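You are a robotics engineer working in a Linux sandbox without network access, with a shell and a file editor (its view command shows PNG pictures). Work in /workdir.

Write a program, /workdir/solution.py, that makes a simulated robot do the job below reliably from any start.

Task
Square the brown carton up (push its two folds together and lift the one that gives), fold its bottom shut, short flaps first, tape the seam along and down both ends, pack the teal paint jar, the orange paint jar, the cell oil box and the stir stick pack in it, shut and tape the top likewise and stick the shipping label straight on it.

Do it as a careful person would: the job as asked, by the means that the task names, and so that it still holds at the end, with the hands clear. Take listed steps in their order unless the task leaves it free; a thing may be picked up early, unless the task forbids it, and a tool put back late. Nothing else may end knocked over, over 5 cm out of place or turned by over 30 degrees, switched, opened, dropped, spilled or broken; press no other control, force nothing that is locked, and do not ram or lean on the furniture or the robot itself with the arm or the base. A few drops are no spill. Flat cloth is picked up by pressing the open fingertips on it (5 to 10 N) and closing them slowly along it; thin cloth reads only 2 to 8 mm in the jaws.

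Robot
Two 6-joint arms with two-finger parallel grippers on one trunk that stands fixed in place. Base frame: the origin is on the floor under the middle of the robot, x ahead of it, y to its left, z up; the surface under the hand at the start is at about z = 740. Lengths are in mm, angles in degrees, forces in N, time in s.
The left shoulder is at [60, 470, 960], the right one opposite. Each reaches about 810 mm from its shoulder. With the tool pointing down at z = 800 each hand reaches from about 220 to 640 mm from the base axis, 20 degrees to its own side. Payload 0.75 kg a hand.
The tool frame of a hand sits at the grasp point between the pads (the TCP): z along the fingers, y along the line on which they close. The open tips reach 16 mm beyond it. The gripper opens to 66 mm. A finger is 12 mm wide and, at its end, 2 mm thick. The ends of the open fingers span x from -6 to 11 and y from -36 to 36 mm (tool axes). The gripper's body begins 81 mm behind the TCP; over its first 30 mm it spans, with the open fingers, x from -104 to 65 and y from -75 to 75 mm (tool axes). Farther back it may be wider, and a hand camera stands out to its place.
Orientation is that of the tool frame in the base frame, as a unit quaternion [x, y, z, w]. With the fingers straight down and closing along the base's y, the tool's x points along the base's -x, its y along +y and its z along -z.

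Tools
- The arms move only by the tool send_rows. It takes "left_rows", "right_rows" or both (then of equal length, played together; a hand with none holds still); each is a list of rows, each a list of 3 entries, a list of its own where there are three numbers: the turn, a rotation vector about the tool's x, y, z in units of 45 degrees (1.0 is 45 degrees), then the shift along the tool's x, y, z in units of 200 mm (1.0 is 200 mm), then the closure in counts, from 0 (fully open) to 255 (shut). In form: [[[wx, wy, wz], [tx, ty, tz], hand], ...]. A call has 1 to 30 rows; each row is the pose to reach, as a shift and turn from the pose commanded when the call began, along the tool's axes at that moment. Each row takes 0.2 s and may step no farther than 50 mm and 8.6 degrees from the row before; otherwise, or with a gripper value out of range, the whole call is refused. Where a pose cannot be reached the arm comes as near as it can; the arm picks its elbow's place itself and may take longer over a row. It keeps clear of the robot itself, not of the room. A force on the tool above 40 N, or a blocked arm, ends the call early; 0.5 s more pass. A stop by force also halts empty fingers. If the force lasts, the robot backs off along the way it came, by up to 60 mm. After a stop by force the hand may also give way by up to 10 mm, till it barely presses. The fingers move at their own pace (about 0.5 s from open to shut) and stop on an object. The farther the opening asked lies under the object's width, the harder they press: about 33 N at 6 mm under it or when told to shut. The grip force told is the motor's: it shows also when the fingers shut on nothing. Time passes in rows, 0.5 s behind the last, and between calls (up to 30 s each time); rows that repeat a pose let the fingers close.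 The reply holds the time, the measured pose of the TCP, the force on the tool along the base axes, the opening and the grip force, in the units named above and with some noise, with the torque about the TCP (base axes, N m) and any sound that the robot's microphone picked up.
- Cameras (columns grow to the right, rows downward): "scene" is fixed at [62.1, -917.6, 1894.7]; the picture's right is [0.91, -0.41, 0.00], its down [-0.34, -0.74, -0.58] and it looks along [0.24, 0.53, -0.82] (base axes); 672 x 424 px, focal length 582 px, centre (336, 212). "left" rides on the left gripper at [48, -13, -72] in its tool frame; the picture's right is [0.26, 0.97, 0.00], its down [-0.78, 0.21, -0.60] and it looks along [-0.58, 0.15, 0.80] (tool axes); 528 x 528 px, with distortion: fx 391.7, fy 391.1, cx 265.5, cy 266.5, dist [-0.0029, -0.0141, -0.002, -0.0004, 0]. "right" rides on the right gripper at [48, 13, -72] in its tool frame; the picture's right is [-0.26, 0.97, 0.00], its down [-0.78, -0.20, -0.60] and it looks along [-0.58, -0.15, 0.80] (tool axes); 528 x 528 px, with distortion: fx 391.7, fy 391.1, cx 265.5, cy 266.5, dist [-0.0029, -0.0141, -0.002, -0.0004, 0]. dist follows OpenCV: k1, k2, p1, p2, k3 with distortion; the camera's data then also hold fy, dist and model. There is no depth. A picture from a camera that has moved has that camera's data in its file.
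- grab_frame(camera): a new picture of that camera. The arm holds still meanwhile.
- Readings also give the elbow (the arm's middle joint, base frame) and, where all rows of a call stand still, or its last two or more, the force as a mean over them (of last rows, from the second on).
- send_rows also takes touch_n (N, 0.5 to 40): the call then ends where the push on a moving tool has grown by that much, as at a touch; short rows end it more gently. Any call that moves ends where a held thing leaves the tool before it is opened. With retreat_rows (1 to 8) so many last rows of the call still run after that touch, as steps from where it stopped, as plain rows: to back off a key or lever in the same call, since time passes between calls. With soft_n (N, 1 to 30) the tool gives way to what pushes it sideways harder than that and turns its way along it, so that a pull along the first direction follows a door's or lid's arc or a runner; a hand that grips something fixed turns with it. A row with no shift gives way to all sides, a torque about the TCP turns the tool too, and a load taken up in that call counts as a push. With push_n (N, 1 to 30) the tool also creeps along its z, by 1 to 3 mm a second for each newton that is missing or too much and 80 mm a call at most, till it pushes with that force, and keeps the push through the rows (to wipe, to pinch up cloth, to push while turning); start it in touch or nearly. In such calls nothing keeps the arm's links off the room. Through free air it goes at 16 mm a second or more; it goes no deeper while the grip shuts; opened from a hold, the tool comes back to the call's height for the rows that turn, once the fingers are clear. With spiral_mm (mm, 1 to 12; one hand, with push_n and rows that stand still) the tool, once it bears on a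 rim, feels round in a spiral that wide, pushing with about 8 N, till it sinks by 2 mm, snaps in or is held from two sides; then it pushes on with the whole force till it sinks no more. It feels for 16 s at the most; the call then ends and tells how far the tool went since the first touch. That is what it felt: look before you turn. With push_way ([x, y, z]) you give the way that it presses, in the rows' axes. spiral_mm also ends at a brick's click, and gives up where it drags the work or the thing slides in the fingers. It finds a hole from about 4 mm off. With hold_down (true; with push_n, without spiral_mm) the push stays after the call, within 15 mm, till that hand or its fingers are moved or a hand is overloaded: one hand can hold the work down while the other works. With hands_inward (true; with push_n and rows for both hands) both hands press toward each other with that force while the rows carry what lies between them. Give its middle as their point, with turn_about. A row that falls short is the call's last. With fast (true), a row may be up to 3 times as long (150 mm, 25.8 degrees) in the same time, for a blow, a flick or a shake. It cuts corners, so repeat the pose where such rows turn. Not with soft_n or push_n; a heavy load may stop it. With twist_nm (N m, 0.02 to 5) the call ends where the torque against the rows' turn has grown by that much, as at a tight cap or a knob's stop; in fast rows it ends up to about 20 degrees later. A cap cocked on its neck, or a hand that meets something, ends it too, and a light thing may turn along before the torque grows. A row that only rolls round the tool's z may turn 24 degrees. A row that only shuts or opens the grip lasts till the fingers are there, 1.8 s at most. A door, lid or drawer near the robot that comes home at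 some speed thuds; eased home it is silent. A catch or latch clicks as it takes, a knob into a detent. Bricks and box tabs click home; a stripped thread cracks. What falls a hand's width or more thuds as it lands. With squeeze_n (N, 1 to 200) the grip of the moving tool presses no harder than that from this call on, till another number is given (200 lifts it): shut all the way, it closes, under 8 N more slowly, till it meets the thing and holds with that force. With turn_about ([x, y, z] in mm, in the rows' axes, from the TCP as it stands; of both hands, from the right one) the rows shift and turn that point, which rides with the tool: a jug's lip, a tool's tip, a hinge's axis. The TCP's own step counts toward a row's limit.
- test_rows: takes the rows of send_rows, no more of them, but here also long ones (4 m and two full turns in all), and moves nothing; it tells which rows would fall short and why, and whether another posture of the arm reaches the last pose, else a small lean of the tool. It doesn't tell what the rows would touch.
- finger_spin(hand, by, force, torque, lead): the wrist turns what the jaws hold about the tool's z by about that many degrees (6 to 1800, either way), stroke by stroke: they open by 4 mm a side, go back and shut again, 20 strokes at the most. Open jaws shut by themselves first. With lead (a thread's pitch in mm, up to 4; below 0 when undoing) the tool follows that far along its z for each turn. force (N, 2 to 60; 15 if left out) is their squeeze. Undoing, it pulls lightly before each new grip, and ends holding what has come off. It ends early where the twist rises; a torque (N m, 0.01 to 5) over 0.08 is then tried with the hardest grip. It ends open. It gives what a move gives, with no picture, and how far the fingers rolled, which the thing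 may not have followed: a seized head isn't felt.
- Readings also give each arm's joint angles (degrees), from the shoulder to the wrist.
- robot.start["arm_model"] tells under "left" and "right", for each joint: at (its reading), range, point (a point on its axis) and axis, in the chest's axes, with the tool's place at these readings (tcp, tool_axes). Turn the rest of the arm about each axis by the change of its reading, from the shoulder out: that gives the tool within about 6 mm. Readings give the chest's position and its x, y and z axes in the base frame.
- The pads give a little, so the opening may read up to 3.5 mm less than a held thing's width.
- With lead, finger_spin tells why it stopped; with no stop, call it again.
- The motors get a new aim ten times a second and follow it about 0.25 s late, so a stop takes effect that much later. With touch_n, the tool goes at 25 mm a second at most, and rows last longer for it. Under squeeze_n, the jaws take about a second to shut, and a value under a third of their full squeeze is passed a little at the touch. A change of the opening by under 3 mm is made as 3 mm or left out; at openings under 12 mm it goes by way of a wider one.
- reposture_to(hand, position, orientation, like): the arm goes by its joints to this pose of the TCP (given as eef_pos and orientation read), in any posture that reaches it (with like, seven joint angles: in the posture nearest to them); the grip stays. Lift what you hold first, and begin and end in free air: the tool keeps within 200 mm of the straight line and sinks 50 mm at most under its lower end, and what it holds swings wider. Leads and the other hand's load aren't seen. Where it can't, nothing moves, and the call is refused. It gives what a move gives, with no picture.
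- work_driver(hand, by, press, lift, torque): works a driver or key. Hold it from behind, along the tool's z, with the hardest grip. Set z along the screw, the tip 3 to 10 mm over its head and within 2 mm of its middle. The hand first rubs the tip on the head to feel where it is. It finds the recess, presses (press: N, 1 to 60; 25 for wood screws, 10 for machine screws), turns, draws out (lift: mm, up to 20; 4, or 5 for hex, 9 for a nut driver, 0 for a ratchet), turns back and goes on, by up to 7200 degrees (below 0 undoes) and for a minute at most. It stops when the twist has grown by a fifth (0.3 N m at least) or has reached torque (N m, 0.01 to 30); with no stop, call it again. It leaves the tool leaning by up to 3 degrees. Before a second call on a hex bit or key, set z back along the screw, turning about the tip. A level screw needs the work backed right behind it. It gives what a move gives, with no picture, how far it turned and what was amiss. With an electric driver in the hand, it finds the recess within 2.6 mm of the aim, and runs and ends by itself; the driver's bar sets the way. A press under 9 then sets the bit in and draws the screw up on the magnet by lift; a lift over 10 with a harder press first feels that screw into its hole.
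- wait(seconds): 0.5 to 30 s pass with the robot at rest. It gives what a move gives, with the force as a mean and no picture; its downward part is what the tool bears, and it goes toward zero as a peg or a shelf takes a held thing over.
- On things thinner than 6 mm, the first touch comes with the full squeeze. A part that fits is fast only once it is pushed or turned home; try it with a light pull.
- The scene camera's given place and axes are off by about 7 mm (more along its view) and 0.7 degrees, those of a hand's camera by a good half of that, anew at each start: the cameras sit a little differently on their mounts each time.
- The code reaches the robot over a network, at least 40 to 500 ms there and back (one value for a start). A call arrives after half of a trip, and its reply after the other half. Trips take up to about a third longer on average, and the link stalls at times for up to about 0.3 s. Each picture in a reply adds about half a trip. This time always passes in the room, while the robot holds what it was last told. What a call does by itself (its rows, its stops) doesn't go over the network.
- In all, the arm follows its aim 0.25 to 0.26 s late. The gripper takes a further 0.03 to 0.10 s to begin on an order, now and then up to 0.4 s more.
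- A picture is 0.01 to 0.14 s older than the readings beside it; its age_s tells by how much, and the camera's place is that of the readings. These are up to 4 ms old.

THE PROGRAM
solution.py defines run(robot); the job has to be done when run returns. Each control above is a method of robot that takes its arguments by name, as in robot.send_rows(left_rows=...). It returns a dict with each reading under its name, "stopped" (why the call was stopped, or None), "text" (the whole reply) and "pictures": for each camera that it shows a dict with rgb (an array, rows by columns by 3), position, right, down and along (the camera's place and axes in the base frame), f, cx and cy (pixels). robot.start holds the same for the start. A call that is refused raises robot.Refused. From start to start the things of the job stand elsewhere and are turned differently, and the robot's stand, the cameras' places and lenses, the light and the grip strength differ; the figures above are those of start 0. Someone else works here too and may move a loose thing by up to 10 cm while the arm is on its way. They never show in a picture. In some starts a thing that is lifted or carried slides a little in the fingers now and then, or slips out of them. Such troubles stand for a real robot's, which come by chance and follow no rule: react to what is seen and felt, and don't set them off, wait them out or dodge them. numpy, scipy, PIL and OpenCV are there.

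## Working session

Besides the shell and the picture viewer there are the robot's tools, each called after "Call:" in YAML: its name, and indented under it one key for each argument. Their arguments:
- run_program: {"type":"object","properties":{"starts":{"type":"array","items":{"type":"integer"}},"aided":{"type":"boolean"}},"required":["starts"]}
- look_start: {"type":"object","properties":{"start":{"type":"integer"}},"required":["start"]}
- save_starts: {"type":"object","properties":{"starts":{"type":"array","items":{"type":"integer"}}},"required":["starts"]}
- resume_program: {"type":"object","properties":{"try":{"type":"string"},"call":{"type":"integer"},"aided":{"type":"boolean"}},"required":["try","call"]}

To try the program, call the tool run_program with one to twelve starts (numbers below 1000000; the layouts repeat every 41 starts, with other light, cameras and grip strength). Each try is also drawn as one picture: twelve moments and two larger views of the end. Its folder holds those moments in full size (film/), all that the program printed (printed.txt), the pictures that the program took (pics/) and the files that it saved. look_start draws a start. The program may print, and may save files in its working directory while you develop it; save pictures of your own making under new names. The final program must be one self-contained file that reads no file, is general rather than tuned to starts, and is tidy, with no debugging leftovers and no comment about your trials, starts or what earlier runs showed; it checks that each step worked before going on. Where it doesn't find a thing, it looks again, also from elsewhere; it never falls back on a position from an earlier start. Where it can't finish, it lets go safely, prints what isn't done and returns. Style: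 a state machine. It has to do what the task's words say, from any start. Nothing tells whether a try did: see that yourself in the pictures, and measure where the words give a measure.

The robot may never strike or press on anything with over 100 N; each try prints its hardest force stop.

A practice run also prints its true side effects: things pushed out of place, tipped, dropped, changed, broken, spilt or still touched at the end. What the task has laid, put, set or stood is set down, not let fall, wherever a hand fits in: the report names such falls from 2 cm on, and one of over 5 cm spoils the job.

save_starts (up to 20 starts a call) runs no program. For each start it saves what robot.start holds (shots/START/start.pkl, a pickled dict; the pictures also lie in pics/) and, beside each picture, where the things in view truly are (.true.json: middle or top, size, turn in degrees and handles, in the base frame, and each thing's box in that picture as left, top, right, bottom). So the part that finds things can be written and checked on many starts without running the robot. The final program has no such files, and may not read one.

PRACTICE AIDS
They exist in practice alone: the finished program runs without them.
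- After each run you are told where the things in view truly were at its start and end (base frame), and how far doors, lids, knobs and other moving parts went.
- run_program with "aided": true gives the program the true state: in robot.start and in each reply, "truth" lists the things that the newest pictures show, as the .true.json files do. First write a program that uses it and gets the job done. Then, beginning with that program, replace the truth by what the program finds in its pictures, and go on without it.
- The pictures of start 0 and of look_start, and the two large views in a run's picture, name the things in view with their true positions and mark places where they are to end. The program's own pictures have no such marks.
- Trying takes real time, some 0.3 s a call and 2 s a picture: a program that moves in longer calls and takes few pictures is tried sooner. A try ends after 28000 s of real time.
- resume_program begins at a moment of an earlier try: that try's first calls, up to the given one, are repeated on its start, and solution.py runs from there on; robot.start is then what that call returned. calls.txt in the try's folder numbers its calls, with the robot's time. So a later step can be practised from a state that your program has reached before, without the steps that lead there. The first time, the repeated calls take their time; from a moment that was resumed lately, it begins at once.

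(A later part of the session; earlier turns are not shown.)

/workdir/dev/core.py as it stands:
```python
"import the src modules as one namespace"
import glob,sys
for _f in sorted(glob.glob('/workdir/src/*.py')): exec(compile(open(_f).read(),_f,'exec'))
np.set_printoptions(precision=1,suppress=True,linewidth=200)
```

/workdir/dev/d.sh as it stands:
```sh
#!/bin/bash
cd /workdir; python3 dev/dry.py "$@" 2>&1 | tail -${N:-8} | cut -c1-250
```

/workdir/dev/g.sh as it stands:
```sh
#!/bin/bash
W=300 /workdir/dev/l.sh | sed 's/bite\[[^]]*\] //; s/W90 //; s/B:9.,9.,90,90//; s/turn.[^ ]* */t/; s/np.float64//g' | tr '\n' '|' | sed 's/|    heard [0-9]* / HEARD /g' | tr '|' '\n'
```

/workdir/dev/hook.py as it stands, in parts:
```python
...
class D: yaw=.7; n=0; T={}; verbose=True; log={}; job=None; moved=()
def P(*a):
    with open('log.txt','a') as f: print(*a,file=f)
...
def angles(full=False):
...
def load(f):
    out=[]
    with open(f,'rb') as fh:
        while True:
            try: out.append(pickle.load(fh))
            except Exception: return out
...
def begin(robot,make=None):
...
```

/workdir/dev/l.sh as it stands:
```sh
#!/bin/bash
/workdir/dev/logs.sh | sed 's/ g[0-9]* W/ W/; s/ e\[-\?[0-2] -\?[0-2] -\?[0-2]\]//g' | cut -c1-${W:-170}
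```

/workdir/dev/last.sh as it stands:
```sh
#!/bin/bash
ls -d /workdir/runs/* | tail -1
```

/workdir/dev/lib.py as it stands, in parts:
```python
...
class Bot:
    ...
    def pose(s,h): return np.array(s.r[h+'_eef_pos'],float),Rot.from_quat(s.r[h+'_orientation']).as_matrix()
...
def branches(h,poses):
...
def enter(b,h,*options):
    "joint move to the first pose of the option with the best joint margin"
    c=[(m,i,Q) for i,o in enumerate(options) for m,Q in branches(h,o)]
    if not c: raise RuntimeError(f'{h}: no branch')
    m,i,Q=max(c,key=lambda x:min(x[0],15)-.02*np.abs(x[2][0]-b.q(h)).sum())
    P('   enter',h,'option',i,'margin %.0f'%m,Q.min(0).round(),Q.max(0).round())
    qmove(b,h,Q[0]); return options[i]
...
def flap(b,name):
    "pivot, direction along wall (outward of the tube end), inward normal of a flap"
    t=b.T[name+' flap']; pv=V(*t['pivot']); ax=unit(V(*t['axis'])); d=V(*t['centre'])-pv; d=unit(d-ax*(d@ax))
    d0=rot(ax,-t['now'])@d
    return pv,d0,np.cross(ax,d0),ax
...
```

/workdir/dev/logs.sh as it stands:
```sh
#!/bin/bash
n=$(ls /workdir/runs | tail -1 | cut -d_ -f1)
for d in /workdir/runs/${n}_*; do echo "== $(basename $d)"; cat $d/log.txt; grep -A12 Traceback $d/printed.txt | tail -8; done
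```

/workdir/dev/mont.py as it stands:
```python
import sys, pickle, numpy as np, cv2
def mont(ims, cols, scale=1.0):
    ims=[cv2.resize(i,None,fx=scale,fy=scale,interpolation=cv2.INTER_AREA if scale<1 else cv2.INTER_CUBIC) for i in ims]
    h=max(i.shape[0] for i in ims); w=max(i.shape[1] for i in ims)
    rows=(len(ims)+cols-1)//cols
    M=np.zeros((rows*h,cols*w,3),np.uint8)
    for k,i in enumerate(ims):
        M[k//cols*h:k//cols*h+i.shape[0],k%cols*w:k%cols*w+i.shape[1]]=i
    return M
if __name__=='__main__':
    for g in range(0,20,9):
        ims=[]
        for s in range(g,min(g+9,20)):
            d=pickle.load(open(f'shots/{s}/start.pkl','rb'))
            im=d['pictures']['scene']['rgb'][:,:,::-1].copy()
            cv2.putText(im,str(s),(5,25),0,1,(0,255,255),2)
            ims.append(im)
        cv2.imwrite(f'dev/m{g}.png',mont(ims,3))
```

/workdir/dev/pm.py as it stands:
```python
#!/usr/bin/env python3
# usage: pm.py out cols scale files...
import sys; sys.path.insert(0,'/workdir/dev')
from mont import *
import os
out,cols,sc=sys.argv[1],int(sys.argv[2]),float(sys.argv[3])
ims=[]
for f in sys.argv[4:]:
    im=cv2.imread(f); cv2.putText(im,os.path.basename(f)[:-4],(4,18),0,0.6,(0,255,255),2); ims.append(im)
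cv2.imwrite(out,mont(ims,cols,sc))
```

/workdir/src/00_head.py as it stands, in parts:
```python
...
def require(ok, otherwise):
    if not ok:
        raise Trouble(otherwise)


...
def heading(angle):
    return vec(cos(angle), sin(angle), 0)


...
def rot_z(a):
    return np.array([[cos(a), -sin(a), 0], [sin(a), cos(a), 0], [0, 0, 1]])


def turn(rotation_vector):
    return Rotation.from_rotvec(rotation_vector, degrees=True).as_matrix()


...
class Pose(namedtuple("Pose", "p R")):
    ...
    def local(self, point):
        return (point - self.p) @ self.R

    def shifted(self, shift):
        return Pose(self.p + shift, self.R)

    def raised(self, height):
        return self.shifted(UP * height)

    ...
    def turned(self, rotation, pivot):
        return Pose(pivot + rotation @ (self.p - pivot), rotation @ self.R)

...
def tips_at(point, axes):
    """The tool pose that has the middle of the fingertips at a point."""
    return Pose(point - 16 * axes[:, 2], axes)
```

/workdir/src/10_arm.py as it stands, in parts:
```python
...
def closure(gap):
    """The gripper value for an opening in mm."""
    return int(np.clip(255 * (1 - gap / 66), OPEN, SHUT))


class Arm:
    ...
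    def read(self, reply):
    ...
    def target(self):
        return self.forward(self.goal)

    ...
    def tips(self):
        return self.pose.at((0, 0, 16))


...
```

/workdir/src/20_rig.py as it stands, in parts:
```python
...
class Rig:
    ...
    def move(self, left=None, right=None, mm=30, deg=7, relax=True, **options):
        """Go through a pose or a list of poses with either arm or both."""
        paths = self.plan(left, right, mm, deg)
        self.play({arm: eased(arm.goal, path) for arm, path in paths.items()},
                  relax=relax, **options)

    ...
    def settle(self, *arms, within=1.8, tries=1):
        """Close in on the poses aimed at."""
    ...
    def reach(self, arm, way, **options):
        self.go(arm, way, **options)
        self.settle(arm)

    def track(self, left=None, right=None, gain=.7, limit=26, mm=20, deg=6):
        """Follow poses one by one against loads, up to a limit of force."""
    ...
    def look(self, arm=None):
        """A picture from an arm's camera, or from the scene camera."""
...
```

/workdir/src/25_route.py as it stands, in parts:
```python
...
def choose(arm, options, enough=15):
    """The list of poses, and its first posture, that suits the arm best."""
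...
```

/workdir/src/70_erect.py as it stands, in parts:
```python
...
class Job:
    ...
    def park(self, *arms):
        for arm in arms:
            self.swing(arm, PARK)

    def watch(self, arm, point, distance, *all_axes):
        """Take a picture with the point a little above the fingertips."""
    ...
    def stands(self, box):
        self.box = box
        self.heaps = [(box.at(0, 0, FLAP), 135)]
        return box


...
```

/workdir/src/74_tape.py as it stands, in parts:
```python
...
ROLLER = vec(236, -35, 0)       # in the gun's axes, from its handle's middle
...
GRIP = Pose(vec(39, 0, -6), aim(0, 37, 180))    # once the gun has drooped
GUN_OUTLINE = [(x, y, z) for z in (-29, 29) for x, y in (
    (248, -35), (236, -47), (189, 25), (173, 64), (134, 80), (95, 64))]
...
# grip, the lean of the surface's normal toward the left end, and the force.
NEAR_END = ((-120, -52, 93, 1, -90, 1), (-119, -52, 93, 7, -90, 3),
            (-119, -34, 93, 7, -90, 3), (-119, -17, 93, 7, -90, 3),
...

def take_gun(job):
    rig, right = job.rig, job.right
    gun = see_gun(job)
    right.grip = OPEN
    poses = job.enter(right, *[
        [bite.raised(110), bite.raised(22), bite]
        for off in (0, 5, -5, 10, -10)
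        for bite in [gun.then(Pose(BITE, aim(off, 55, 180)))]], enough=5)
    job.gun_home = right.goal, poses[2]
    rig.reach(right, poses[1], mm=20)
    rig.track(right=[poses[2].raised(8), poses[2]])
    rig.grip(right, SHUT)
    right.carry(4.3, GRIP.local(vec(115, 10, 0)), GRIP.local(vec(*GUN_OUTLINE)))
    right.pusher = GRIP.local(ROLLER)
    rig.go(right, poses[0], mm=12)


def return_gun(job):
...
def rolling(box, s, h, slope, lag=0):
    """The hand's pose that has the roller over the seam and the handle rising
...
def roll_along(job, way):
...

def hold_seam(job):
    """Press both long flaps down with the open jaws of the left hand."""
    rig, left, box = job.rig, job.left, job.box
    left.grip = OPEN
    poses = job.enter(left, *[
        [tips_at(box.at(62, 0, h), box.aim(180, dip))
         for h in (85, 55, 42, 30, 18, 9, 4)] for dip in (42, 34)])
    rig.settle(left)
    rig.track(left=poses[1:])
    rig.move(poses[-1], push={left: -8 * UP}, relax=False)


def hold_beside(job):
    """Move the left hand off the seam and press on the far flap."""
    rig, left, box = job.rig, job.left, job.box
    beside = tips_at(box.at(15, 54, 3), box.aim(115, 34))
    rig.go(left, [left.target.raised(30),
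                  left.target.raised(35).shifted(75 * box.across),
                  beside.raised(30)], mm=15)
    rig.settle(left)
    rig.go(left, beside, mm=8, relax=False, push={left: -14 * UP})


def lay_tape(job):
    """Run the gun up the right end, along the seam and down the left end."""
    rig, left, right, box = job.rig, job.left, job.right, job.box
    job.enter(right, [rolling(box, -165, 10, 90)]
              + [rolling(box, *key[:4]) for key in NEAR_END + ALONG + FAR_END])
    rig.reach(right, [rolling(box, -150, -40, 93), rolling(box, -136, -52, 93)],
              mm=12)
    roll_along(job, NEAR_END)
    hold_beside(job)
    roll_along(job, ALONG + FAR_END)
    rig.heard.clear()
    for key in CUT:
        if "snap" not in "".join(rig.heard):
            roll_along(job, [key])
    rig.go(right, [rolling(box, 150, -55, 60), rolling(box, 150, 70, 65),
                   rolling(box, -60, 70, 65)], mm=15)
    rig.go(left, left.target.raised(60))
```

```bash
cd /workdir; cat > dev/exp.py <<'E'
from hook import *
def run(robot):
    j=begin(robot); rig=j.rig; L,R=rig.arms; D.inside=True; D.verbose=False; rig.look()
    def zs(): return D.T['inside']['top'][2], D.T['right wall']['centre'][2]
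    for off in (0,8,-8,18):
        b=core.see_box(j); u=b.along; out=[]
        def hand(a,dip,up,o=0):
            az=b.seam+(0 if a is R else 180); m=b.at(0,0,-62+up)-(HALF_LONG+o)*heading(az)
            lv=tips_at(m,aim(az,0,90*a.side)); 
            return lv.turned(rot_z(off*a.side)@turn(dip*np.cross(UP,heading(az))),m+23*UP)
        rig.move(L.target.shifted(8*u),R.target.shifted(-8*u)); rig.move(hand(L,4,0,8),hand(R,4,0,8))
        for dip in (0,3,6,10,14,18,22,26,30,34,38,42):
            for up in (0,12,0):
                rig.move(hand(L,dip,up+8),hand(R,dip,up+8),relax=False,mm=8,deg=4,push={L:-10*u,R:10*u})
                if up: i,r=zs(); out.append('%d:%d/%d'%(dip,2*(i-911)-(r-866),r-866))
        P(off,' '.join(out))
E
N=14 dev/d.sh 085_start7 280
```

```text
dry end 437
```

Call:
resume_program:
  try: "085_start7"
  call: 280
  aided: true

```text
start 7: the program ran to its end; ended at 808 s after 157 calls; force stops 0; side effects: kit box right is still touched; kit box left is still touched; picture: runs/086_start7/film.png
truly, at the start (base frame, mm): brown carton middle [393.0, -88.0, 742.0], turned -87.0 degrees; teal paint jar middle [440.0, 258.0, 769.0], turned -91.0 degrees; brown carton inside top [349.0, -90.0, 818.0], turned -87.0 degrees; orange paint jar middle [438.0, 158.0, 769.0], turned -91.0 degrees; cell oil box middle [341.0, 275.0, 766.0], turned -91.0 degrees; stir stick pack middle [339.0, 172.0, 761.0], turned -91.0 degrees; shipping label middle [576.0, 122.0, 815.0], turned -91.0 degrees; order board middle [384.0, 209.0, 744.0], turned -91.0 degrees; brown carton left bottom flap middle [307.0, -62.0, 748.0], turned to 0.0 degrees (shut 90.0, open 0.0); brown carton front bottom flap middle [305.0, -92.0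, 742.0], turned to 0.0 degrees (shut 90.0, open 0.0); brown carton left wall middle [392.0, -58.0, 748.0], turned to 2.0 degrees (shut 90.0, open 0.0); brown carton back bottom flap middle [312.0, -242.0, 751.0], turned to 0.0 degrees (shut 90.0, open 0.0); brown carton back wall middle [401.0, -238.0, 751.0], turned to 178.0 degrees (shut 90.0, open 0.0); brown carton left top flap middle [477.0, -53.0, 748.0], turned to 0.0 degrees (shut 90.0, open 0.0); brown carton front top flap middle [482.0, -83.0, 742.0], turned to 0.0 degrees (shut 90.0, open 0.0); brown carton right bottom flap middle [318.0, -272.0, 744.0], turned to -0.0 degrees (shut 90.0, open 0.0)
truly, at the end (base frame, mm): brown carton middle [288.0, -142.0, 866.0], turned -88.0 degrees; teal paint jar middle [440.0, 258.0, 769.0], turned -91.0 degrees; orange paint jar middle [438.0, 158.0, 769.0], turned -91.0 degrees; cell oil box middle [341.0, 275.0, 766.0], turned -91.0 degrees; shipping label middle [576.0, 122.0, 815.0], turned -91.0 degrees; brown carton right wall middle [368.0, -246.0, 866.0], turned to 90.0 degrees (shut 90.0, open 0.0); brown carton left wall middle [361.0, -33.0, 866.0], turned to 90.0 degrees (shut 90.0, open 0.0); brown carton left bottom flap middle [362.0, -71.0, 912.0], turned to 92.2 degrees (shut 90.0, open 0.0); brown carton right bottom flap middle [367.0, -208.0, 913.0], turned to 89.7 degrees (shut 90.0, open 0.0); brown carton right top flap middle [368.0, -246.0, 782.0], turned to 0.0 degrees (shut 90.0, open 0.0); brown carton left top flap middle [361.0, -33.0, 782.0], turned to -0.0 degrees (shut 90.0, open 0.0); brown carton back bottom flap middle [403.0, -138.0, 917.0], turned to 89.9 degrees (shut 90.0, open 0.0); brown carton front bottom flap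 middle [326.0, -141.0, 917.0], turned to 89.9 degrees (shut 90.0, open 0.0); brown carton back wall middle [441.0, -137.0, 866.0], turned to 90.0 degrees (shut 90.0, open 0.0); brown carton front top flap middle [288.0, -142.0, 778.0], turned to 0.3 degrees (shut 90.0, open 0.0); order board middle [384.0, 209.0, 744.0], turned -91.0 degrees
truly, parts that move: brown carton left bottom flap turns from 90 (shut) to 0 (open) degrees: 0 at the start, 0 to 92.8 on the way, 92.2 at the end; brown carton front bottom flap turns from 90 (shut) to 0 (open) degrees: 0 at the start, 0 to 90.4 on the way, 89.9 at the end; brown carton left wall turns from 90 (shut) to 0 (open) degrees: 2 at the start, 2 to 90 on the way, 90 at the end; brown carton back bottom flap turns from 90 (shut) to 0 (open) degrees: 0 at the start, 0 to 90.4 on the way, 89.9 at the end; brown carton back wall turns from 90 (shut) to 0 (open) degrees: 178 at the start, 90 to 178 on the way, 90 at the end; brown carton left top flap turns from 90 (shut) to 0 (open) degrees: 0 at the start, 0 to 0 on the way, -0 at the end; brown carton front top flap turns from 90 (shut) to 0 (open) degrees: 0 at the start, -0.9 to 1.4 on the way, 0.3 at the end; brown carton right bottom flap turns from 90 (shut) to 0 (open) degrees: -0 at the start, -0 to 91.6 on the way, 89.7 at the end
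```

```bash
cd /workdir; dev/logs.sh | sed 's/W90 B:[^ ]*//'
```

```text
== 086_start7
resumed from /workdir/runs/085_start7/states.bin 280 dist 0.8
   box [358 -147 911] seam 94 W 90 age 2
0 0:-16/16 3:-17/17 6:-17/17 10:-16/16 14:-17/17 18:0/0 22:-1/1 26:-12/12 30:-12/12 34:-12/12 38:-11/11 42:-11/11
   box [358 -147 911] seam 94 W 90 age 41
8 0:14/16 3:12/16 6:12/16 10:10/16 14:10/16 18:26/0 22:26/0 26:26/0 30:26/0 34:6/12 38:5/11 42:5/13
   box [356 -143 920] seam 94 W 90 age 2
-8 0:1/17 3:0/18 6:0/18 10:1/17 14:3/15 18:18/0 22:18/0 26:18/0 30:10/8 34:8/10 38:9/9 42:9/9
   box [361 -140 912] seam 94 W 90 age 0
18 0:13/15 3:12/16 6:12/16 10:12/16 14:12/16 18:0/0 22:0/0 26:0/0 30:8/4 34:9/11 38:8/12 42:9/11
```

```bash
cd /workdir
cat > src/76_pack.py <<'E'


# ---------------------------------------------------------------- packing

def turn_over(job, place):
    """Carry the carton to a place between the fingertips of both hands, which
    press on its end walls, and roll it over there."""
    rig, left, right, box = job.rig, job.left, job.right, job.box
    depth, gap, seam = 69, 44, place.seam
    steep, flat = 64, 11        # in between, the tips' corners do not grip
    start = box.at(0, 0, -depth)
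    low, high, end = (vec(*place.centre[:2], z)
                      for z in (start[2], TABLE + 155, TABLE + depth))

    def hand(arm, twist, centre, seam, dip, roll=0, out=0):
        az = seam if arm is right else seam + 180
        middle = centre - (HALF_LONG - 1 + out) * heading(az)
        level = tips_at(middle, aim(az, 0, twist + arm.side * roll))
        return level.turned(aim(az, dip) @ aim(az, 0).T,
                            middle + (gap / 2 + 1) * UP)

    def course(sense):
        return ([(start + up * UP, box.seam, steep, 0, 16) for up in (70, 0)]
                + [(start + up * UP, box.seam, steep) for up in (0, 14)]
                + [((start + low) / 2 + 14 * UP, (box.seam + seam) / 2, steep),
                   (low + 10 * UP, seam, 55), (low, seam, 45), (low, seam, flat)]
                + [(high, seam, 0, sense * roll) for roll in (0, 60, 120, 180)]
                + [(end + up * UP, seam, flat, 180) for up in (12, -2)])

    def easiest(arm, sense):
        return max([(margin, twist) for twist in (90, -90)
                    for margin, _ in branches(arm, [
                        hand(arm, twist, *key) for key in course(sense)])],
                   default=(-1, 90))

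    rated = {sense: [easiest(arm, sense) for arm in rig.arms]
             for sense in (1, -1)}
    sense = max(rated, key=lambda sense: min(rated[sense]))
    keys = course(sense)
    P('!',rated)

    def both(*keys):
        return [[hand(arm, twist, *key) for key in keys]
                for arm, (_, twist) in zip(rig.arms, rated[sense])]

    def squeeze(key, force=10, mm=12):
        inward = force * heading(key[1])
        rig.move(*both(key), relax=False, push={left: -inward, right: inward},
                 mm=mm, deg=5)
        require(norm(left.pose.p - right.pose.p)
                > norm(left.target.p - right.target.p) - 13,
                "the carton slipped from between the hands")

    left.grip = right.grip = closure(gap)
    job.heaps = [(box.centre, 120)]
    for arm, poses in zip(rig.arms, both(*keys)):
        job.enter(arm, poses)
    rig.move(*both(keys[1]), mm=20)
    rig.settle(left, right)
    squeeze(keys[2], force=3, mm=5)
    for key in keys[2:]:
        squeeze(key)
    rig.move(*both((end, seam, flat, 180, 8)), mm=5)
    rig.move(*both((end + 40 * UP, seam, 20, 180, 14),
                   (end + 130 * UP, seam, 25, 180, 35)))
    job.stands(place)
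E
cat > dev/exp.py <<'E'
from hook import *
def run(robot):
    j=begin(robot); rig=j.rig; L,R=rig.arms; D.inside=True
    core.see_box(j); turn_over(j,Box(355,-225,95,ON_BOTTOM)); rig.look(); P(angles(1))
    j.park(L); core.see_box(j)
    j.watch(R,j.box.at(0,0,-30),330,*[aim(az,54,180) for az in (5,25,-15)]); P(angles(1))
E
N=14 dev/d.sh 077_start7 260
```

```text
! {1: [(np.float64(14.026360071140438), -90), (np.float64(12.596325354065044), 90)], -1: [(-1, 90), (np.float64(12.596325354065044), -90)]}
dry end 287
```

Call:
resume_program:
  try: "077_start7"
  call: 260
  aided: true

```text
start 7: the program ran to its end; ended at 585 s after 28 calls; force stops 0; side effects: none; picture: runs/087_start7/film.png
truly, at the start (base frame, mm): brown carton middle [393.0, -88.0, 742.0], turned -87.0 degrees; teal paint jar middle [440.0, 258.0, 769.0], turned -91.0 degrees; brown carton inside top [349.0, -90.0, 818.0], turned -87.0 degrees; orange paint jar middle [438.0, 158.0, 769.0], turned -91.0 degrees; cell oil box middle [341.0, 275.0, 766.0], turned -91.0 degrees; stir stick pack middle [339.0, 172.0, 761.0], turned -91.0 degrees; shipping label middle [576.0, 122.0, 815.0], turned -91.0 degrees; order board middle [384.0, 209.0, 744.0], turned -91.0 degrees; brown carton left bottom flap middle [307.0, -62.0, 748.0], turned to 0.0 degrees (shut 90.0, open 0.0); brown carton front bottom flap middle [305.0, -92.0, 742.0], turned to 0.0 degrees (shut 90.0, open 0.0); brown carton left wall middle [392.0, -58.0, 748.0], turned to 2.0 degrees (shut 90.0, open 0.0); brown carton back bottom flap middle [312.0, -242.0, 751.0], turned to 0.0 degrees (shut 90.0, open 0.0); brown carton back wall middle [401.0, -238.0, 751.0], turned to 178.0 degrees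 (shut 90.0, open 0.0); brown carton left top flap middle [477.0, -53.0, 748.0], turned to 0.0 degrees (shut 90.0, open 0.0); brown carton front top flap middle [482.0, -83.0, 742.0], turned to 0.0 degrees (shut 90.0, open 0.0); brown carton right bottom flap middle [318.0, -272.0, 744.0], turned to -0.0 degrees (shut 90.0, open 0.0)
truly, at the end (base frame, mm): brown carton middle [428.0, -219.0, 792.0], turned -85.0 degrees; teal paint jar middle [440.0, 258.0, 769.0], turned -91.0 degrees; brown carton inside top [351.0, -226.0, 748.0], turned -85.0 degrees; orange paint jar middle [438.0, 158.0, 769.0], turned -91.0 degrees; cell oil box middle [341.0, 275.0, 766.0], turned -91.0 degrees; stir stick pack middle [339.0, 172.0, 761.0], turned -91.0 degrees; shipping label middle [576.0, 122.0, 815.0], turned -91.0 degrees; brown carton back top flap middle [275.0, -232.0, 881.0], turned to 0.7 degrees (shut 90.0, open 0.0); brown carton right top flap middle [360.0, -332.0, 877.0], turned to -0.0 degrees (shut 90.0, open 0.0); brown carton front top flap middle [427.0, -220.0, 881.0], turned to 0.9 degrees (shut 90.0, open 0.0); brown carton left top flap middle [342.0, -119.0, 877.0], turned to 0.0 degrees (shut 90.0, open 0.0); brown carton back wall middle [275.0, -232.0, 792.0], turned to 90.0 degrees (shut 90.0, open 0.0); brown carton right wall middle [360.0, -332.0, 792.0], turned to 90.0 degrees (shut 90.0, open 0.0); brown carton left wall middle [342.0, -119.0, 792.0], turned to 90.0 degrees (shut 90.0, open 0.0); brown carton back bottom flap middle [313.0, -229.0, 742.0], turned to 90.3 degrees (shut 90.0, open 0.0); brown carton right bottom flap middle [357.0, -294.0, 746.0], turned to 90.3 degrees (shut 90.0, open 0.0)
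truly, parts that move: brown carton left bottom flap turns from 90 (shut) to 0 (open) degrees: 0 at the start, 0 to 92.9 on the way, 90.5 at the end; brown carton front bottom flap turns from 90 (shut) to 0 (open) degrees: 0 at the start, 0 to 90.4 on the way, 90.3 at the end; brown carton left wall turns from 90 (shut) to 0 (open) degrees: 2 at the start, 2 to 90.1 on the way, 90 at the end; brown carton back bottom flap turns from 90 (shut) to 0 (open) degrees: 0 at the start, 0 to 90.5 on the way, 90.3 at the end; brown carton back wall turns from 90 (shut) to 0 (open) degrees: 178 at the start, 89.9 to 178 on the way, 90 at the end; brown carton left top flap turns from 90 (shut) to 0 (open) degrees: 0 at the start, 0 to 0 on the way, 0 at the end; brown carton front top flap turns from 90 (shut) to 0 (open) degrees: 0 at the start, 0 to 0.9 on the way, 0.9 at the end; brown carton right bottom flap turns from 90 (shut) to 0 (open) degrees: -0 at the start, -0 to 92.2 on the way, 90.3 at the end
```

```bash
cd /workdir; dev/l.sh | sed 's/W90 B:[^ ]*//; s/ g4[0-9]//g' | tail -n +9; r=$(dev/last.sh); python3 dev/pm.py dev/a.png 1 0.8 $r/L*_right.png 2>/dev/null
```

```text
#267 r [504 -194 863] F[-9 -4 1]  in[384 -114 911 -33]
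#268 l [275 -44 865] F[-6 13 2] r [492 -187 862] F[21 5 -2]  in[381 -114 911 -32]
#269 l [275 -44 865] F[-11 14 2] r [491 -186 862] F[13 -5 -3]  in[381 -114 911 -32]
#270 l [277 -41 872] e[0 3 -4] F[-8 5 -7] r [492 -186 876] F[13 -3 -5]  in[381 -112 922 -33]
#271 l [303 -59 876] F[-8 17 1] r [434 -279 875] F[15 -8 -2]  in[365 -167 923 -58]
#272 l [342 -97 868] e[-2 3 -1] F[-6 20 0] r [365 -348 868] e[-1 3 -1] F[8 -10 -4]  in[351 -220 919 -83]
#273 l [347 -100 858] e[3 2 1] F[8 -3 -2] r [365 -347 856] F[2 -10 2]  in[353 -222 911 -84]
#274 l [346 -112 852] F[2 8 3] r [364 -336 850] F[-4 -8 3]  in[350 -222 912 -85]
#275 l [346 -118 895] F[0 12 -5] r [365 -332 895] F[8 -13 -7]  in[351 -222 957 -85]
#276 l [346 -117 897] F[-3 13 -3] r [365 -332 897] F[6 -12 -6]  in[404 -218 932 -84]
#277 l [348 -117 898] e[3 1 3] F[0 9 -4] r [364 -332 898] e[0 0 3] F[6 -11 -6]  in[409 -217 872 -85]
#278 l [348 -117 896] e[3 1 1] F[2 7 -6] r [365 -332 898] e[1 0 3] F[5 -12 -2]  in[359 -222 838 -86]
#279 l [345 -113 821] F[-6 18 5] r [365 -336 821] F[-4 -8 4] 
#280 l [345 -112 808] F[-6 22 7] r [365 -335 810] F[-5 -10 9] 
#281 l [344 -106 811] F[6 -8 -9] r [366 -345 811] F[0 1 -5] 
#282 l [340 -75 940] F[4 -5 -5] r [367 -376 940] F[0 1 -6] 

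#285 l [374 469 1112] F[6 -1 3] 
   box [359 -222 838] seam 94 W 90 age 8
#287 r [303 -251 1036] F[2 2 -4] 
 in[354 -222 748 -84]
```

View /workdir/dev/a.png

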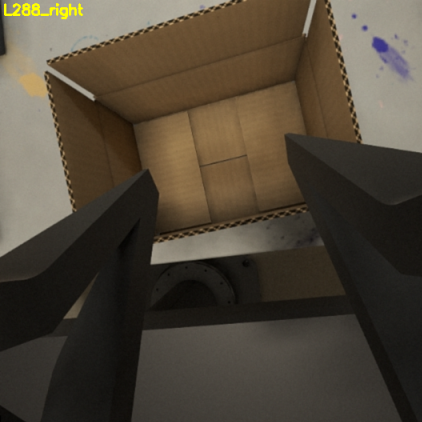

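```bash
cd /workdir; sed -i "/P('!',rated)/d" src/76_pack.py; cat > dev/exp.py <<'E'
from hook import *
def run(robot):
    j=begin(robot); rig=j.rig; L,R=rig.arms; D.verbose=False; D.gun=1; box=j.box; rig.look(R)
    way=((112, 10, 53, 1, 0, 2), (121, 6, 52, 0, 0, 1),(122, -7, 48, 0, 45, 1), (119, -17, 44, -5, 90, 3),(119, -20, 42, -10, 90, 5),
           (119, -32, 42, -10, 90, 5), (119, -46, 42, -10, 90, 5),(119, -62, 42, -10, 90, 5))
    for k,key in enumerate(way):
        roll_along(j,[key])
        if k in (2,5,7): rig.look(R)
    roll_along(j,[(119,-62,52,-10,90,4)]); rig.look(R); D.gun=0
    rig.go(R, [rolling(box, 150, -55, 60), rolling(box, 150, 70, 65),rolling(box, -60, 70, 65)], mm=15)
    rig.go(L, L.target.raised(60))
    j.watch(L,box.at(108,0,-20),250,*[box.aim(az,dip,180) for az in (180,160) for dip in (10,20)])
E
N=14 dev/d.sh 077_start7 243
```

```text
dry end 262
```

Call:
resume_program:
  try: "077_start7"
  call: 243
  aided: true

```text
start 7: the program ran to its end; ended at 496 s after 19 calls; force stops 0; side effects: kit gun is still touched; picture: runs/088_start7/film.png
truly, at the start (base frame, mm): brown carton middle [393.0, -88.0, 742.0], turned -87.0 degrees; teal paint jar middle [440.0, 258.0, 769.0], turned -91.0 degrees; brown carton inside top [349.0, -90.0, 818.0], turned -87.0 degrees; orange paint jar middle [438.0, 158.0, 769.0], turned -91.0 degrees; cell oil box middle [341.0, 275.0, 766.0], turned -91.0 degrees; stir stick pack middle [339.0, 172.0, 761.0], turned -91.0 degrees; shipping label middle [576.0, 122.0, 815.0], turned -91.0 degrees; order board middle [384.0, 209.0, 744.0], turned -91.0 degrees; brown carton left bottom flap middle [307.0, -62.0, 748.0], turned to 0.0 degrees (shut 90.0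, open 0.0); brown carton front bottom flap middle [305.0, -92.0, 742.0], turned to 0.0 degrees (shut 90.0, open 0.0); brown carton left wall middle [392.0, -58.0, 748.0], turned to 2.0 degrees (shut 90.0, open 0.0); brown carton back bottom flap middle [312.0, -242.0, 751.0], turned to 0.0 degrees (shut 90.0, open 0.0); brown carton back wall middle [401.0, -238.0, 751.0], turned to 178.0 degrees (shut 90.0, open 0.0); brown carton left top flap middle [477.0, -53.0, 748.0], turned to 0.0 degrees (shut 90.0, open 0.0); brown carton front top flap middle [482.0, -83.0, 742.0], turned to 0.0 degrees (shut 90.0, open 0.0); brown carton right bottom flap middle [318.0, -272.0, 744.0], turned to -0.0 degrees (shut 90.0, open 0.0)
truly, at the end (base frame, mm): brown carton middle [352.0, -190.0, 866.0], turned -32.0 degrees; teal paint jar middle [440.0, 258.0, 769.0], turned -91.0 degrees; brown carton inside top [393.0, -125.0, 911.0], turned -32.0 degrees; orange paint jar middle [438.0, 158.0, 769.0], turned -91.0 degrees; cell oil box middle [341.0, 275.0, 766.0], turned -91.0 degrees; stir stick pack middle [339.0, 172.0, 761.0], turned -91.0 degrees; shipping label middle [576.0, 122.0, 815.0], turned -91.0 degrees; red tape gun middle [418.0, -141.0, 1132.0], turned -36.0 degrees; brown carton left wall middle [302.0, -68.0, 866.0], turned to 90.1 degrees (shut 90.0, open 0.0); brown carton left bottom flap middle [334.0, -88.0, 911.0], turned to 92.9 degrees (shut 90.0, open 0.0); brown carton back bottom flap middle [413.0, -92.0, 917.0], turned to 90.5 degrees (shut 90.0, open 0.0); brown carton left top flap middle [302.0, -68.0, 782.0], turned to 0.0 degrees (shut 90.0, open 0.0); brown carton front bottom flap middle [373.0, -158.0, 917.0], turned to 90.4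 degrees (shut 90.0, open 0.0); brown carton right bottom flap middle [451.0, -161.0, 912.0], turned to 92.2 degrees (shut 90.0, open 0.0); brown carton back wall middle [433.0, -59.0, 866.0], turned to 89.9 degrees (shut 90.0, open 0.0); brown carton right wall middle [484.0, -181.0, 866.0], turned to 90.1 degrees (shut 90.0, open 0.0)
truly, parts that move: brown carton left bottom flap turns from 90 (shut) to 0 (open) degrees: 0 at the start, 0 to 167.7 on the way, 92.9 at the end; brown carton front bottom flap turns from 90 (shut) to 0 (open) degrees: 0 at the start, -2.2 to 90.5 on the way, 90.4 at the end; brown carton left wall turns from 90 (shut) to 0 (open) degrees: 2 at the start, 2 to 135 on the way, 90.1 at the end; brown carton back bottom flap turns from 90 (shut) to 0 (open) degrees: 0 at the start, -20.4 to 90.6 on the way, 90.5 at the end; brown carton back wall turns from 90 (shut) to 0 (open) degrees: 178 at the start, 45 to 178 on the way, 89.9 at the end; brown carton left top flap turns from 90 (shut) to 0 (open) degrees: 0 at the start, 0 to 0 on the way, 0 at the end; brown carton front top flap turns from 90 (shut) to 0 (open) degrees: 0 at the start, -1.6 to 1.3 on the way, 0.9 at the end; brown carton right bottom flap turns from 90 (shut) to 0 (open) degrees: -0 at the start, -0 to 156.3 on the way, 92.2 at the end
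```

```bash
cd /workdir; dev/g.sh; r=$(dev/last.sh); python3 dev/pm.py dev/a.png 5 0.5 $(ls $r/L*.png | tail -5) 2>/dev/null
```

```text
== 088_start7
resumed from /workdir/runs/077_start7/states.bin 243 dist 0.7
#245  roller[122 -2 1] e55 t0.7] F[-5 -9 -8] g21.8 r e[4 -2 -4] 
#246  roller[126 -3 1] e52 t0.5] F[-7 -9 -8] g21.8 r 
#247  roller[121 -3 -12] e48 t0.3] F[-2 -2 -2] g21.8 r 
#249  roller[121 0 -17] e44 t-3.6] F[3 2 0] g22.5 r e[3 0 2]  HEARD rip
#250  roller[109 -1 -15] e39 t-5.3] F[-3 -8 -6] g23.0 r  HEARD rip
#251  roller[109 -1 -23] e38 t-5.1] F[6 1 1] g23.0 r e[3 0 2] 
#253  roller[108 -1 -36] e38 t-5.1] F[7 1 0] g23.0 r e[2 -1 3]  HEARD rip
#254  roller[109 1 -54] e38 t-5.4] F[6 0 0] g23.0 r  HEARD snap
#256  roller[110 -1 -58] e48 t-5.7] F[13 10 -6] g23.0 r e[5 -1 0] 
```

View /workdir/dev/a.png

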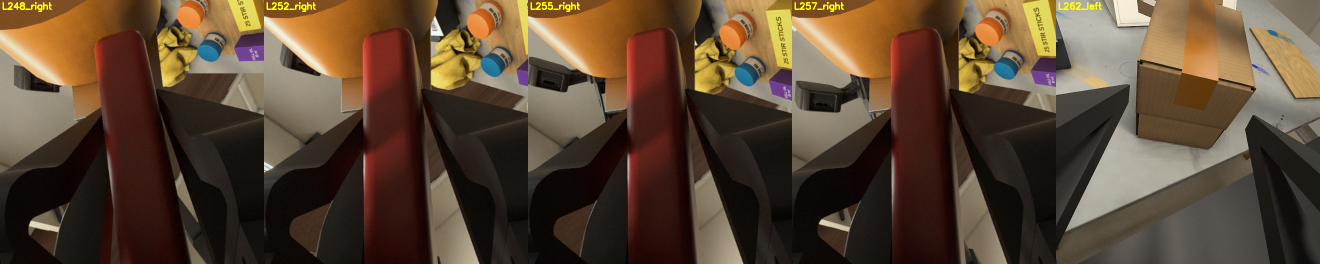

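```bash
cd /workdir; for r in 077 075; do sed -n '2,18p' runs/${r}_start7/log.txt | sed 's/bite\[[^]]*\] //; s/W90.*//' | cut -c1-110 | tr '\n' '|' | sed 's/|    heard [0-9]* \([a-z]*\)|/|\1 /g' | tr '|' '\n'; echo; done; grep -n "roller" runs/073_start7/log.txt | sed 's/bite\[[^]]*\] //; s/W90.*//' | cut -c1-110 | tail -22
```

```text
#224  roller[-163 -2 7] e90 turn[-0.1  0.6] F[-5 6 -4] g21.8 r e[-1 -1 -3] 
#225  roller[-135 -2 -55] e92 turn[-0.5  0.9] F[-10 12 -1] g21.8 r e[0 0 -2] 
#226  roller[-133 -2 -53] e93 turn[-0.6  0.5] F[-2 4 -8] g21.8 r e[1 0 0] 
#227  roller[-122 -2 -53] e92 turn[-0.5  1.2] F[-10 11 -1] g21.8 r e[-3 0 0] 
rip #228  roller[-119 -4 -54] e92 turn[-0.7  6.4] F[3 -9 -8] g23.0 r e[-2 -1 0] 
#229  roller[-121 -4 -42] e92 turn[-0.5  6.9] F[1 -6 -10] g23.0 r e[-2 -1 -5] 
rip #230  roller[-118 -4 -23] e93 turn[-0.7  6.6] F[1 -7 -10] g23.0 r e[-3 -2 -4] 
rip #231  roller[-119 -3 -5] e91 turn[-0.8  6.6] F[-6 2 -9] g23.0 r e[-1 -1 1] 
#232  roller[-90 1 11] e92 turn[-0.8  0.6] F[-7 10 1] g22.0 r e[9 2 4] 
#233  roller[-93 0 11] e83 turn[-0.6  0.5] F[-6 12 2] g21.8 r e[5 1 -1] 
#234  roller[-95 -2 10] e75 turn[-0.8  0.7] F[-4 9 5] g21.8 r e[0 -1 2] 
rip #235  roller[-83 -2 11] e70 turn[-0.8  1.2] F[-3 10 4] g21.8 r e[-2 -1 3] 
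rip 
#224  roller[-135 -2 -51] e93 turn[-0.8  0.4] F[-10 13 0] g21.8 r e[0 0 -3] 
#225  roller[-136 -2 -47] e93 turn[-0.4  0.6] F[-1 0 -9] g21.8 r e[1 0 2] 
#226  roller[-120 -4 -49] e93 turn[-0.8  0.6] F[-11 12 -1] g21.8 r e[-2 -1 0] 
rip #227  roller[-121 -2 -50] e92 turn[-0.5  7. ] F[2 -9 -9] g23.0 r e[-2 0 0] 
rip #228  roller[-118 -3 -36] e93 turn[-1.1  6.5] F[-4 0 -10] g23.0 r e[-1 1 -2] 
#229  roller[-117 -2 -23] e93 turn[-0.2  6.7] F[2 -8 -10] g23.0 r e[0 0 -5] 
rip #230  roller[-117 -4 -7] e92 turn[-0.9  6.9] F[-6 2 -10] g23.0 r e[0 -1 -1] 
rip #231  roller[-102 0 11] e87 turn[-1.   5.9] F[-10 9 5] g23.0 r e[6 1 8] 
rip #232  roller[-64 4 11] e87 turn[-0.8  0.2] F[-5 10 6] g21.8 r e[14 4 4] 
#233  roller[-70 2 11] e79 turn[-0.2  0.4] F[-1 8 6] g21.8 r e[8 1 4] 
rip #234  roller[-73 -1 10] e74 turn[-0.9  0.2] F[-2 9 8] g21.8 r e[0 -1 5] 
```

```bash
cd /workdir; cat > dev/exp.py <<'E'
from hook import *
def run(robot):
    j=begin(robot); rig=j.rig; L,R=rig.arms; D.inside=True; D.verbose=False
    b=core.see_box(j); L.grip=OPEN
    def where(): return vec(*D.T['right wall']['centre'])@b.along
    def trial(s,n,axes,f,d=12):
        p=tips_at(b.at(s,n,4),axes); rig.go(L,p.raised(15)); rig.go(L,p,relax=False,push={L:-f*UP},mm=8); o=[]
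        for dd in (d,0):
            w=where(); t=L.tips@b.along; rig.go(L,p.shifted(dd*b.along),relax=False,mm=6); o.append('%d/%d'%(round(where()-w),round(L.tips@b.along-t)))
        z=L.tips[2]; rig.go(L,p.raised(15)); return ','.join(o)+' z%.0f'%z
    j.enter(L,[tips_at(b.at(62,0,60),b.aim(180,d)) for d in (70,20)]); rig.look()
    P('seam',[ (d,trial(62,0,b.aim(180,d),8)) for d in (70,64,58,52,46,40,34,28,22)])
    rig.go(L,L.target.raised(70)); L.grip=SHUT
    ps=j.enter(L,*[[tips_at(b.at(15,54,60),b.aim(115,d,r)) for d in (52,28)] for r in (90,-90)]); r=90 if ps[0].R[2,1]*b.aim(115,52,90)[2,1]>0 else -90
    P('beside',r,[ (d,trial(15,54,b.aim(115,d,r),14)) for d in (52,46,40,34,28)])
E
N=14 dev/d.sh 077_start7 260
```

```text
dry end 337
```

Call:
resume_program:
  try: "077_start7"
  call: 260
  aided: true

```text
start 7: the program ran to its end; ended at 633 s after 77 calls; force stops 0; side effects: none; picture: runs/089_start7/film.png
truly, at the start (base frame, mm): brown carton middle [393.0, -88.0, 742.0], turned -87.0 degrees; teal paint jar middle [440.0, 258.0, 769.0], turned -91.0 degrees; brown carton inside top [349.0, -90.0, 818.0], turned -87.0 degrees; orange paint jar middle [438.0, 158.0, 769.0], turned -91.0 degrees; cell oil box middle [341.0, 275.0, 766.0], turned -91.0 degrees; stir stick pack middle [339.0, 172.0, 761.0], turned -91.0 degrees; shipping label middle [576.0, 122.0, 815.0], turned -91.0 degrees; order board middle [384.0, 209.0, 744.0], turned -91.0 degrees; brown carton left bottom flap middle [307.0, -62.0, 748.0], turned to 0.0 degrees (shut 90.0, open 0.0); brown carton front bottom flap middle [305.0, -92.0, 742.0], turned to 0.0 degrees (shut 90.0, open 0.0); brown carton left wall middle [392.0, -58.0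, 748.0], turned to 2.0 degrees (shut 90.0, open 0.0); brown carton back bottom flap middle [312.0, -242.0, 751.0], turned to 0.0 degrees (shut 90.0, open 0.0); brown carton back wall middle [401.0, -238.0, 751.0], turned to 178.0 degrees (shut 90.0, open 0.0); brown carton left top flap middle [477.0, -53.0, 748.0], turned to 0.0 degrees (shut 90.0, open 0.0); brown carton front top flap middle [482.0, -83.0, 742.0], turned to 0.0 degrees (shut 90.0, open 0.0); brown carton right bottom flap middle [318.0, -272.0, 744.0], turned to -0.0 degrees (shut 90.0, open 0.0)
truly, at the end (base frame, mm): brown carton middle [339.0, -182.0, 866.0], turned -33.0 degrees; teal paint jar middle [440.0, 258.0, 769.0], turned -91.0 degrees; brown carton inside top [381.0, -118.0, 911.0], turned -33.0 degrees; orange paint jar middle [438.0, 158.0, 769.0], turned -91.0 degrees; cell oil box middle [341.0, 275.0, 766.0], turned -91.0 degrees; stir stick pack middle [339.0, 172.0, 761.0], turned -91.0 degrees; shipping label middle [576.0, 122.0, 815.0], turned -91.0 degrees; brown carton back bottom flap middle [401.0, -85.0, 917.0], turned to 90.3 degrees (shut 90.0, open 0.0); brown carton back wall middle [422.0, -53.0, 866.0], turned to 90.0 degrees (shut 90.0, open 0.0); brown carton left bottom flap middle [323.0, -80.0, 911.0], turned to 92.7 degrees (shut 90.0, open 0.0); brown carton front bottom flap middle [360.0, -150.0, 917.0], turned to 90.3 degrees (shut 90.0, open 0.0); brown carton right bottom flap middle [438.0, -155.0, 913.0], turned to 90.0 degrees (shut 90.0, open 0.0); brown carton left wall middle [291.0, -60.0, 866.0], turned to 90.0 degrees (shut 90.0, open 0.0); red tape gun middle [455.0, -571.0, 777.0], turned -2.0 degrees; tape gun board middle [452.0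, -590.0, 744.0], turned -104.0 degrees; brown carton right wall middle [470.0, -176.0, 866.0], turned to 90.0 degrees (shut 90.0, open 0.0)
truly, parts that move: brown carton left bottom flap turns from 90 (shut) to 0 (open) degrees: 0 at the start, 0 to 92.9 on the way, 92.7 at the end; brown carton front bottom flap turns from 90 (shut) to 0 (open) degrees: 0 at the start, 0 to 90.4 on the way, 90.3 at the end; brown carton left wall turns from 90 (shut) to 0 (open) degrees: 2 at the start, 2 to 90.1 on the way, 90 at the end; brown carton back bottom flap turns from 90 (shut) to 0 (open) degrees: 0 at the start, 0 to 90.5 on the way, 90.3 at the end; brown carton back wall turns from 90 (shut) to 0 (open) degrees: 178 at the start, 89.9 to 178 on the way, 90 at the end; brown carton left top flap turns from 90 (shut) to 0 (open) degrees: 0 at the start, 0 to 0 on the way, 0 at the end; brown carton front top flap turns from 90 (shut) to 0 (open) degrees: 0 at the start, 0 to 0.9 on the way, 0.9 at the end; brown carton right bottom flap turns from 90 (shut) to 0 (open) degrees: -0 at the start, -0 to 92.2 on the way, 90 at the end
```

```bash
cd /workdir; dev/logs.sh
```

```text
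== 089_start7
resumed from /workdir/runs/077_start7/states.bin 260 dist 1.0
   box [384 -114 911] seam 147 W 90 age 0
seam [(70, '0/9,0/-10 z920'), (64, '0/11,0/-11 z921'), (58, '0/12,0/-11 z922'), (52, '0/12,0/-12 z923'), (46, '0/10,0/-9 z923'), (40, '0/13,0/-12 z924'), (34, '0/11,0/-11 z925'), (28, '0/11,0/-10 z925'), (22, '0/11,0/-10 z926')]
beside -90 [(52, '7/8,-7/-7 z918'), (46, '8/9,-7/-8 z918'), (40, '0/10,0/-9 z918'), (34, '1/9,-1/-9 z918'), (28, '1/10,0/-10 z918')]
```

```bash
cd /workdir
python3 - <<'E'
s=open('src/74_tape.py').read()
a=s.index("NEAR_END = "); b=s.index("def take_gun")
s=s[:a]+'''NEAR_END = ((-120, -62, 93, 1, -90, 1), (-119, -62, 93, 6.5, -90, 6),
            (-119, -44, 93, 6.5, -90, 6), (-119, -26, 93, 6.5, -90, 6),
            (-119, -10, 93, 6.5, -90, 6), (-121, -8, 92, 1, -90, 0),
            (-120, 8, 87, 1, -90, 0), (-110, 16, 80, 1, 0, 0),
            (-100, 11, 74, 1, 0, 6), (-82, 10, 70, 1, 0, 9),
            (-55, 10, 66, 2, 0, 9))
ALONG = ((-25, 10, 66, 2, 0, 9), (10, 10, 65, 2, 0, 9), (45, 10, 63, 2, 0, 9),
         (75, 10, 60, 2, 0, 8), (101, 10, 57, 2, 0, 7))
FAR_END = ((104, 13, 55, 0, 0, 0), (121, 10, 51, 0, 0, 0),
           (124, -12, 45, 0, 0, 0), (119, -14, 42, -2, 90, 1),
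           (119, -14, 41, -5.5, 90, 6), (119, -30, 41, -5.5, 90, 6),
           (119, -48, 41, -5.5, 90, 6), (119, -70, 41, -5.5, 90, 6))
CUT = ((119, -70, 52, -5.5, 90, 5), (122, -70, 60, -5.5, 90, 5),
       (125, -70, 68, -5.5, 90, 5))


'''+s[b:]
s=s.replace("push={left: -8 * UP}","push={left: -20 * UP}")
a=s.index("    beside = tips_at"); b=s.index("def lay_tape")
s=s[:a]+'''    held = left.target
    poses, _ = choose(left, [
        [held, held.raised(30), held.raised(35).shifted(75 * box.across),
         beside.raised(30), beside] for roll in (-90, 90)
        for beside in [tips_at(box.at(15, 54, -1), box.aim(115, 49, roll))]])
    rig.go(left, poses[1], mm=15)
    left.grip = SHUT
    rig.reach(left, poses[2:4], mm=15)
    rig.go(left, poses[4], mm=8, relax=False, push={left: -15 * UP})


'''+s[b:]
s=s.replace("rolling(box, -136, -52, 93)","rolling(box, -136, -62, 93)").replace("rolling(box, 150, -55, 60)","rolling(box, 150, -60, 60)")
open('src/74_tape.py','w').write(s)
E
cat > dev/exp.py <<'E'
from hook import *
def run(robot):
    j=begin(robot); rig=j.rig; L,R=rig.arms; D.verbose=False; D.gun=1; D.inside=True; box=j.box; rig.look()
    R.held=list(GRIP.local(vec(*GUN_OUTLINE))); R.pusher=GRIP.local(ROLLER)
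    rig.move(L.target,push={L:-20*UP},relax=False)
    lay_tape(j); D.gun=0
    j.watch(L,box.at(108,0,-20),250,*[box.aim(az,dip,180) for az in (180,160) for dip in (10,20)]); j.park(L)
    return_gun(j); core.see_box(j)
    j.watch(R,box.at(-108,0,-20),250,*[box.aim(az,dip,180) for az in (-30,-50) for dip in (20,30)])
    turn_over(j,Box(355,-225,95,ON_BOTTOM)); j.park(L)
    j.watch(R,j.box.at(0,0,-30),330,*[aim(az,54,180) for az in (5,25,-15)]); P(D.n,angles(1))
E
N=14 dev/d.sh 074_start7 222
```

```text
FAILED 264 IndexError('index 3 is out of bounds for axis 0 with size 3') [('exp.py', 8), ('74_tape.py', 47), ('70_erect.py', 18), ('25_route.py', 52), ('25_route.py', 14), ('10_arm.py', 74), ('10_arm.py', 65)]
dry end 264
```

```bash
cd /workdir; python3 - <<'E'
s=open('src/74_tape.py').read()
a=s.index("def hold_seam"); b=s.index("def lay_tape")
s=s[:a]+'''def hold_seam(job):
    """Press both long flaps down with the open jaws of the left hand.

    Returns the way on which that hand can later make room for the gun.
    """
    rig, left, box = job.rig, job.left, job.box
    left.grip = OPEN
    poses = job.enter(left, *[
        [tips_at(box.at(62, n, h), box.aim(180, dip)) for n, h in (
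            (0, 85), (0, 55), (0, 42), (0, 30), (0, 18), (0, 9), (0, 4),
            (0, 34), (75, 39))]
        + [tips_at(box.at(15, 54, h), box.aim(115, 49, roll)) for h in (30, -1)]
        for dip in (42, 34) for roll in (-90, 90)])
    rig.settle(left)
    rig.track(left=poses[1:7])
    rig.move(poses[6], push={left: -20 * UP}, relax=False)
    return poses[7:]


def hold_beside(job, way):
    """Move the left hand off the seam and press on the far flap."""
    rig, left = job.rig, job.left
    rig.go(left, way[0], mm=8)
    left.grip = SHUT
    rig.reach(left, way[1:3], mm=15)
    rig.go(left, way[3], mm=8, relax=False)
    rig.move(way[3], push={left: -15 * UP}, relax=False)


'''+s[b:]
s=s.replace("    job.enter(right, [rolling(box, -165","    aside = hold_seam(job)\n    job.enter(right, [rolling(box, -165").replace("    hold_beside(job)\n","    hold_beside(job, aside)\n")
open('src/74_tape.py','w').write(s)
s=open('dev/exp.py').read()
s=s.replace("    rig.move(L.target,push={L:-20*UP},relax=False)\n","    rig.go(L,L.target.raised(80),mm=12); j.gun_home=pickle.loads(load('/workdir/runs/077_start7/states.bin')[-1][2])[0].gun_home\n")
open('dev/exp.py','w').write(s)
E
N=14 dev/d.sh 074_start7 222
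```

```text
dry end 305
```

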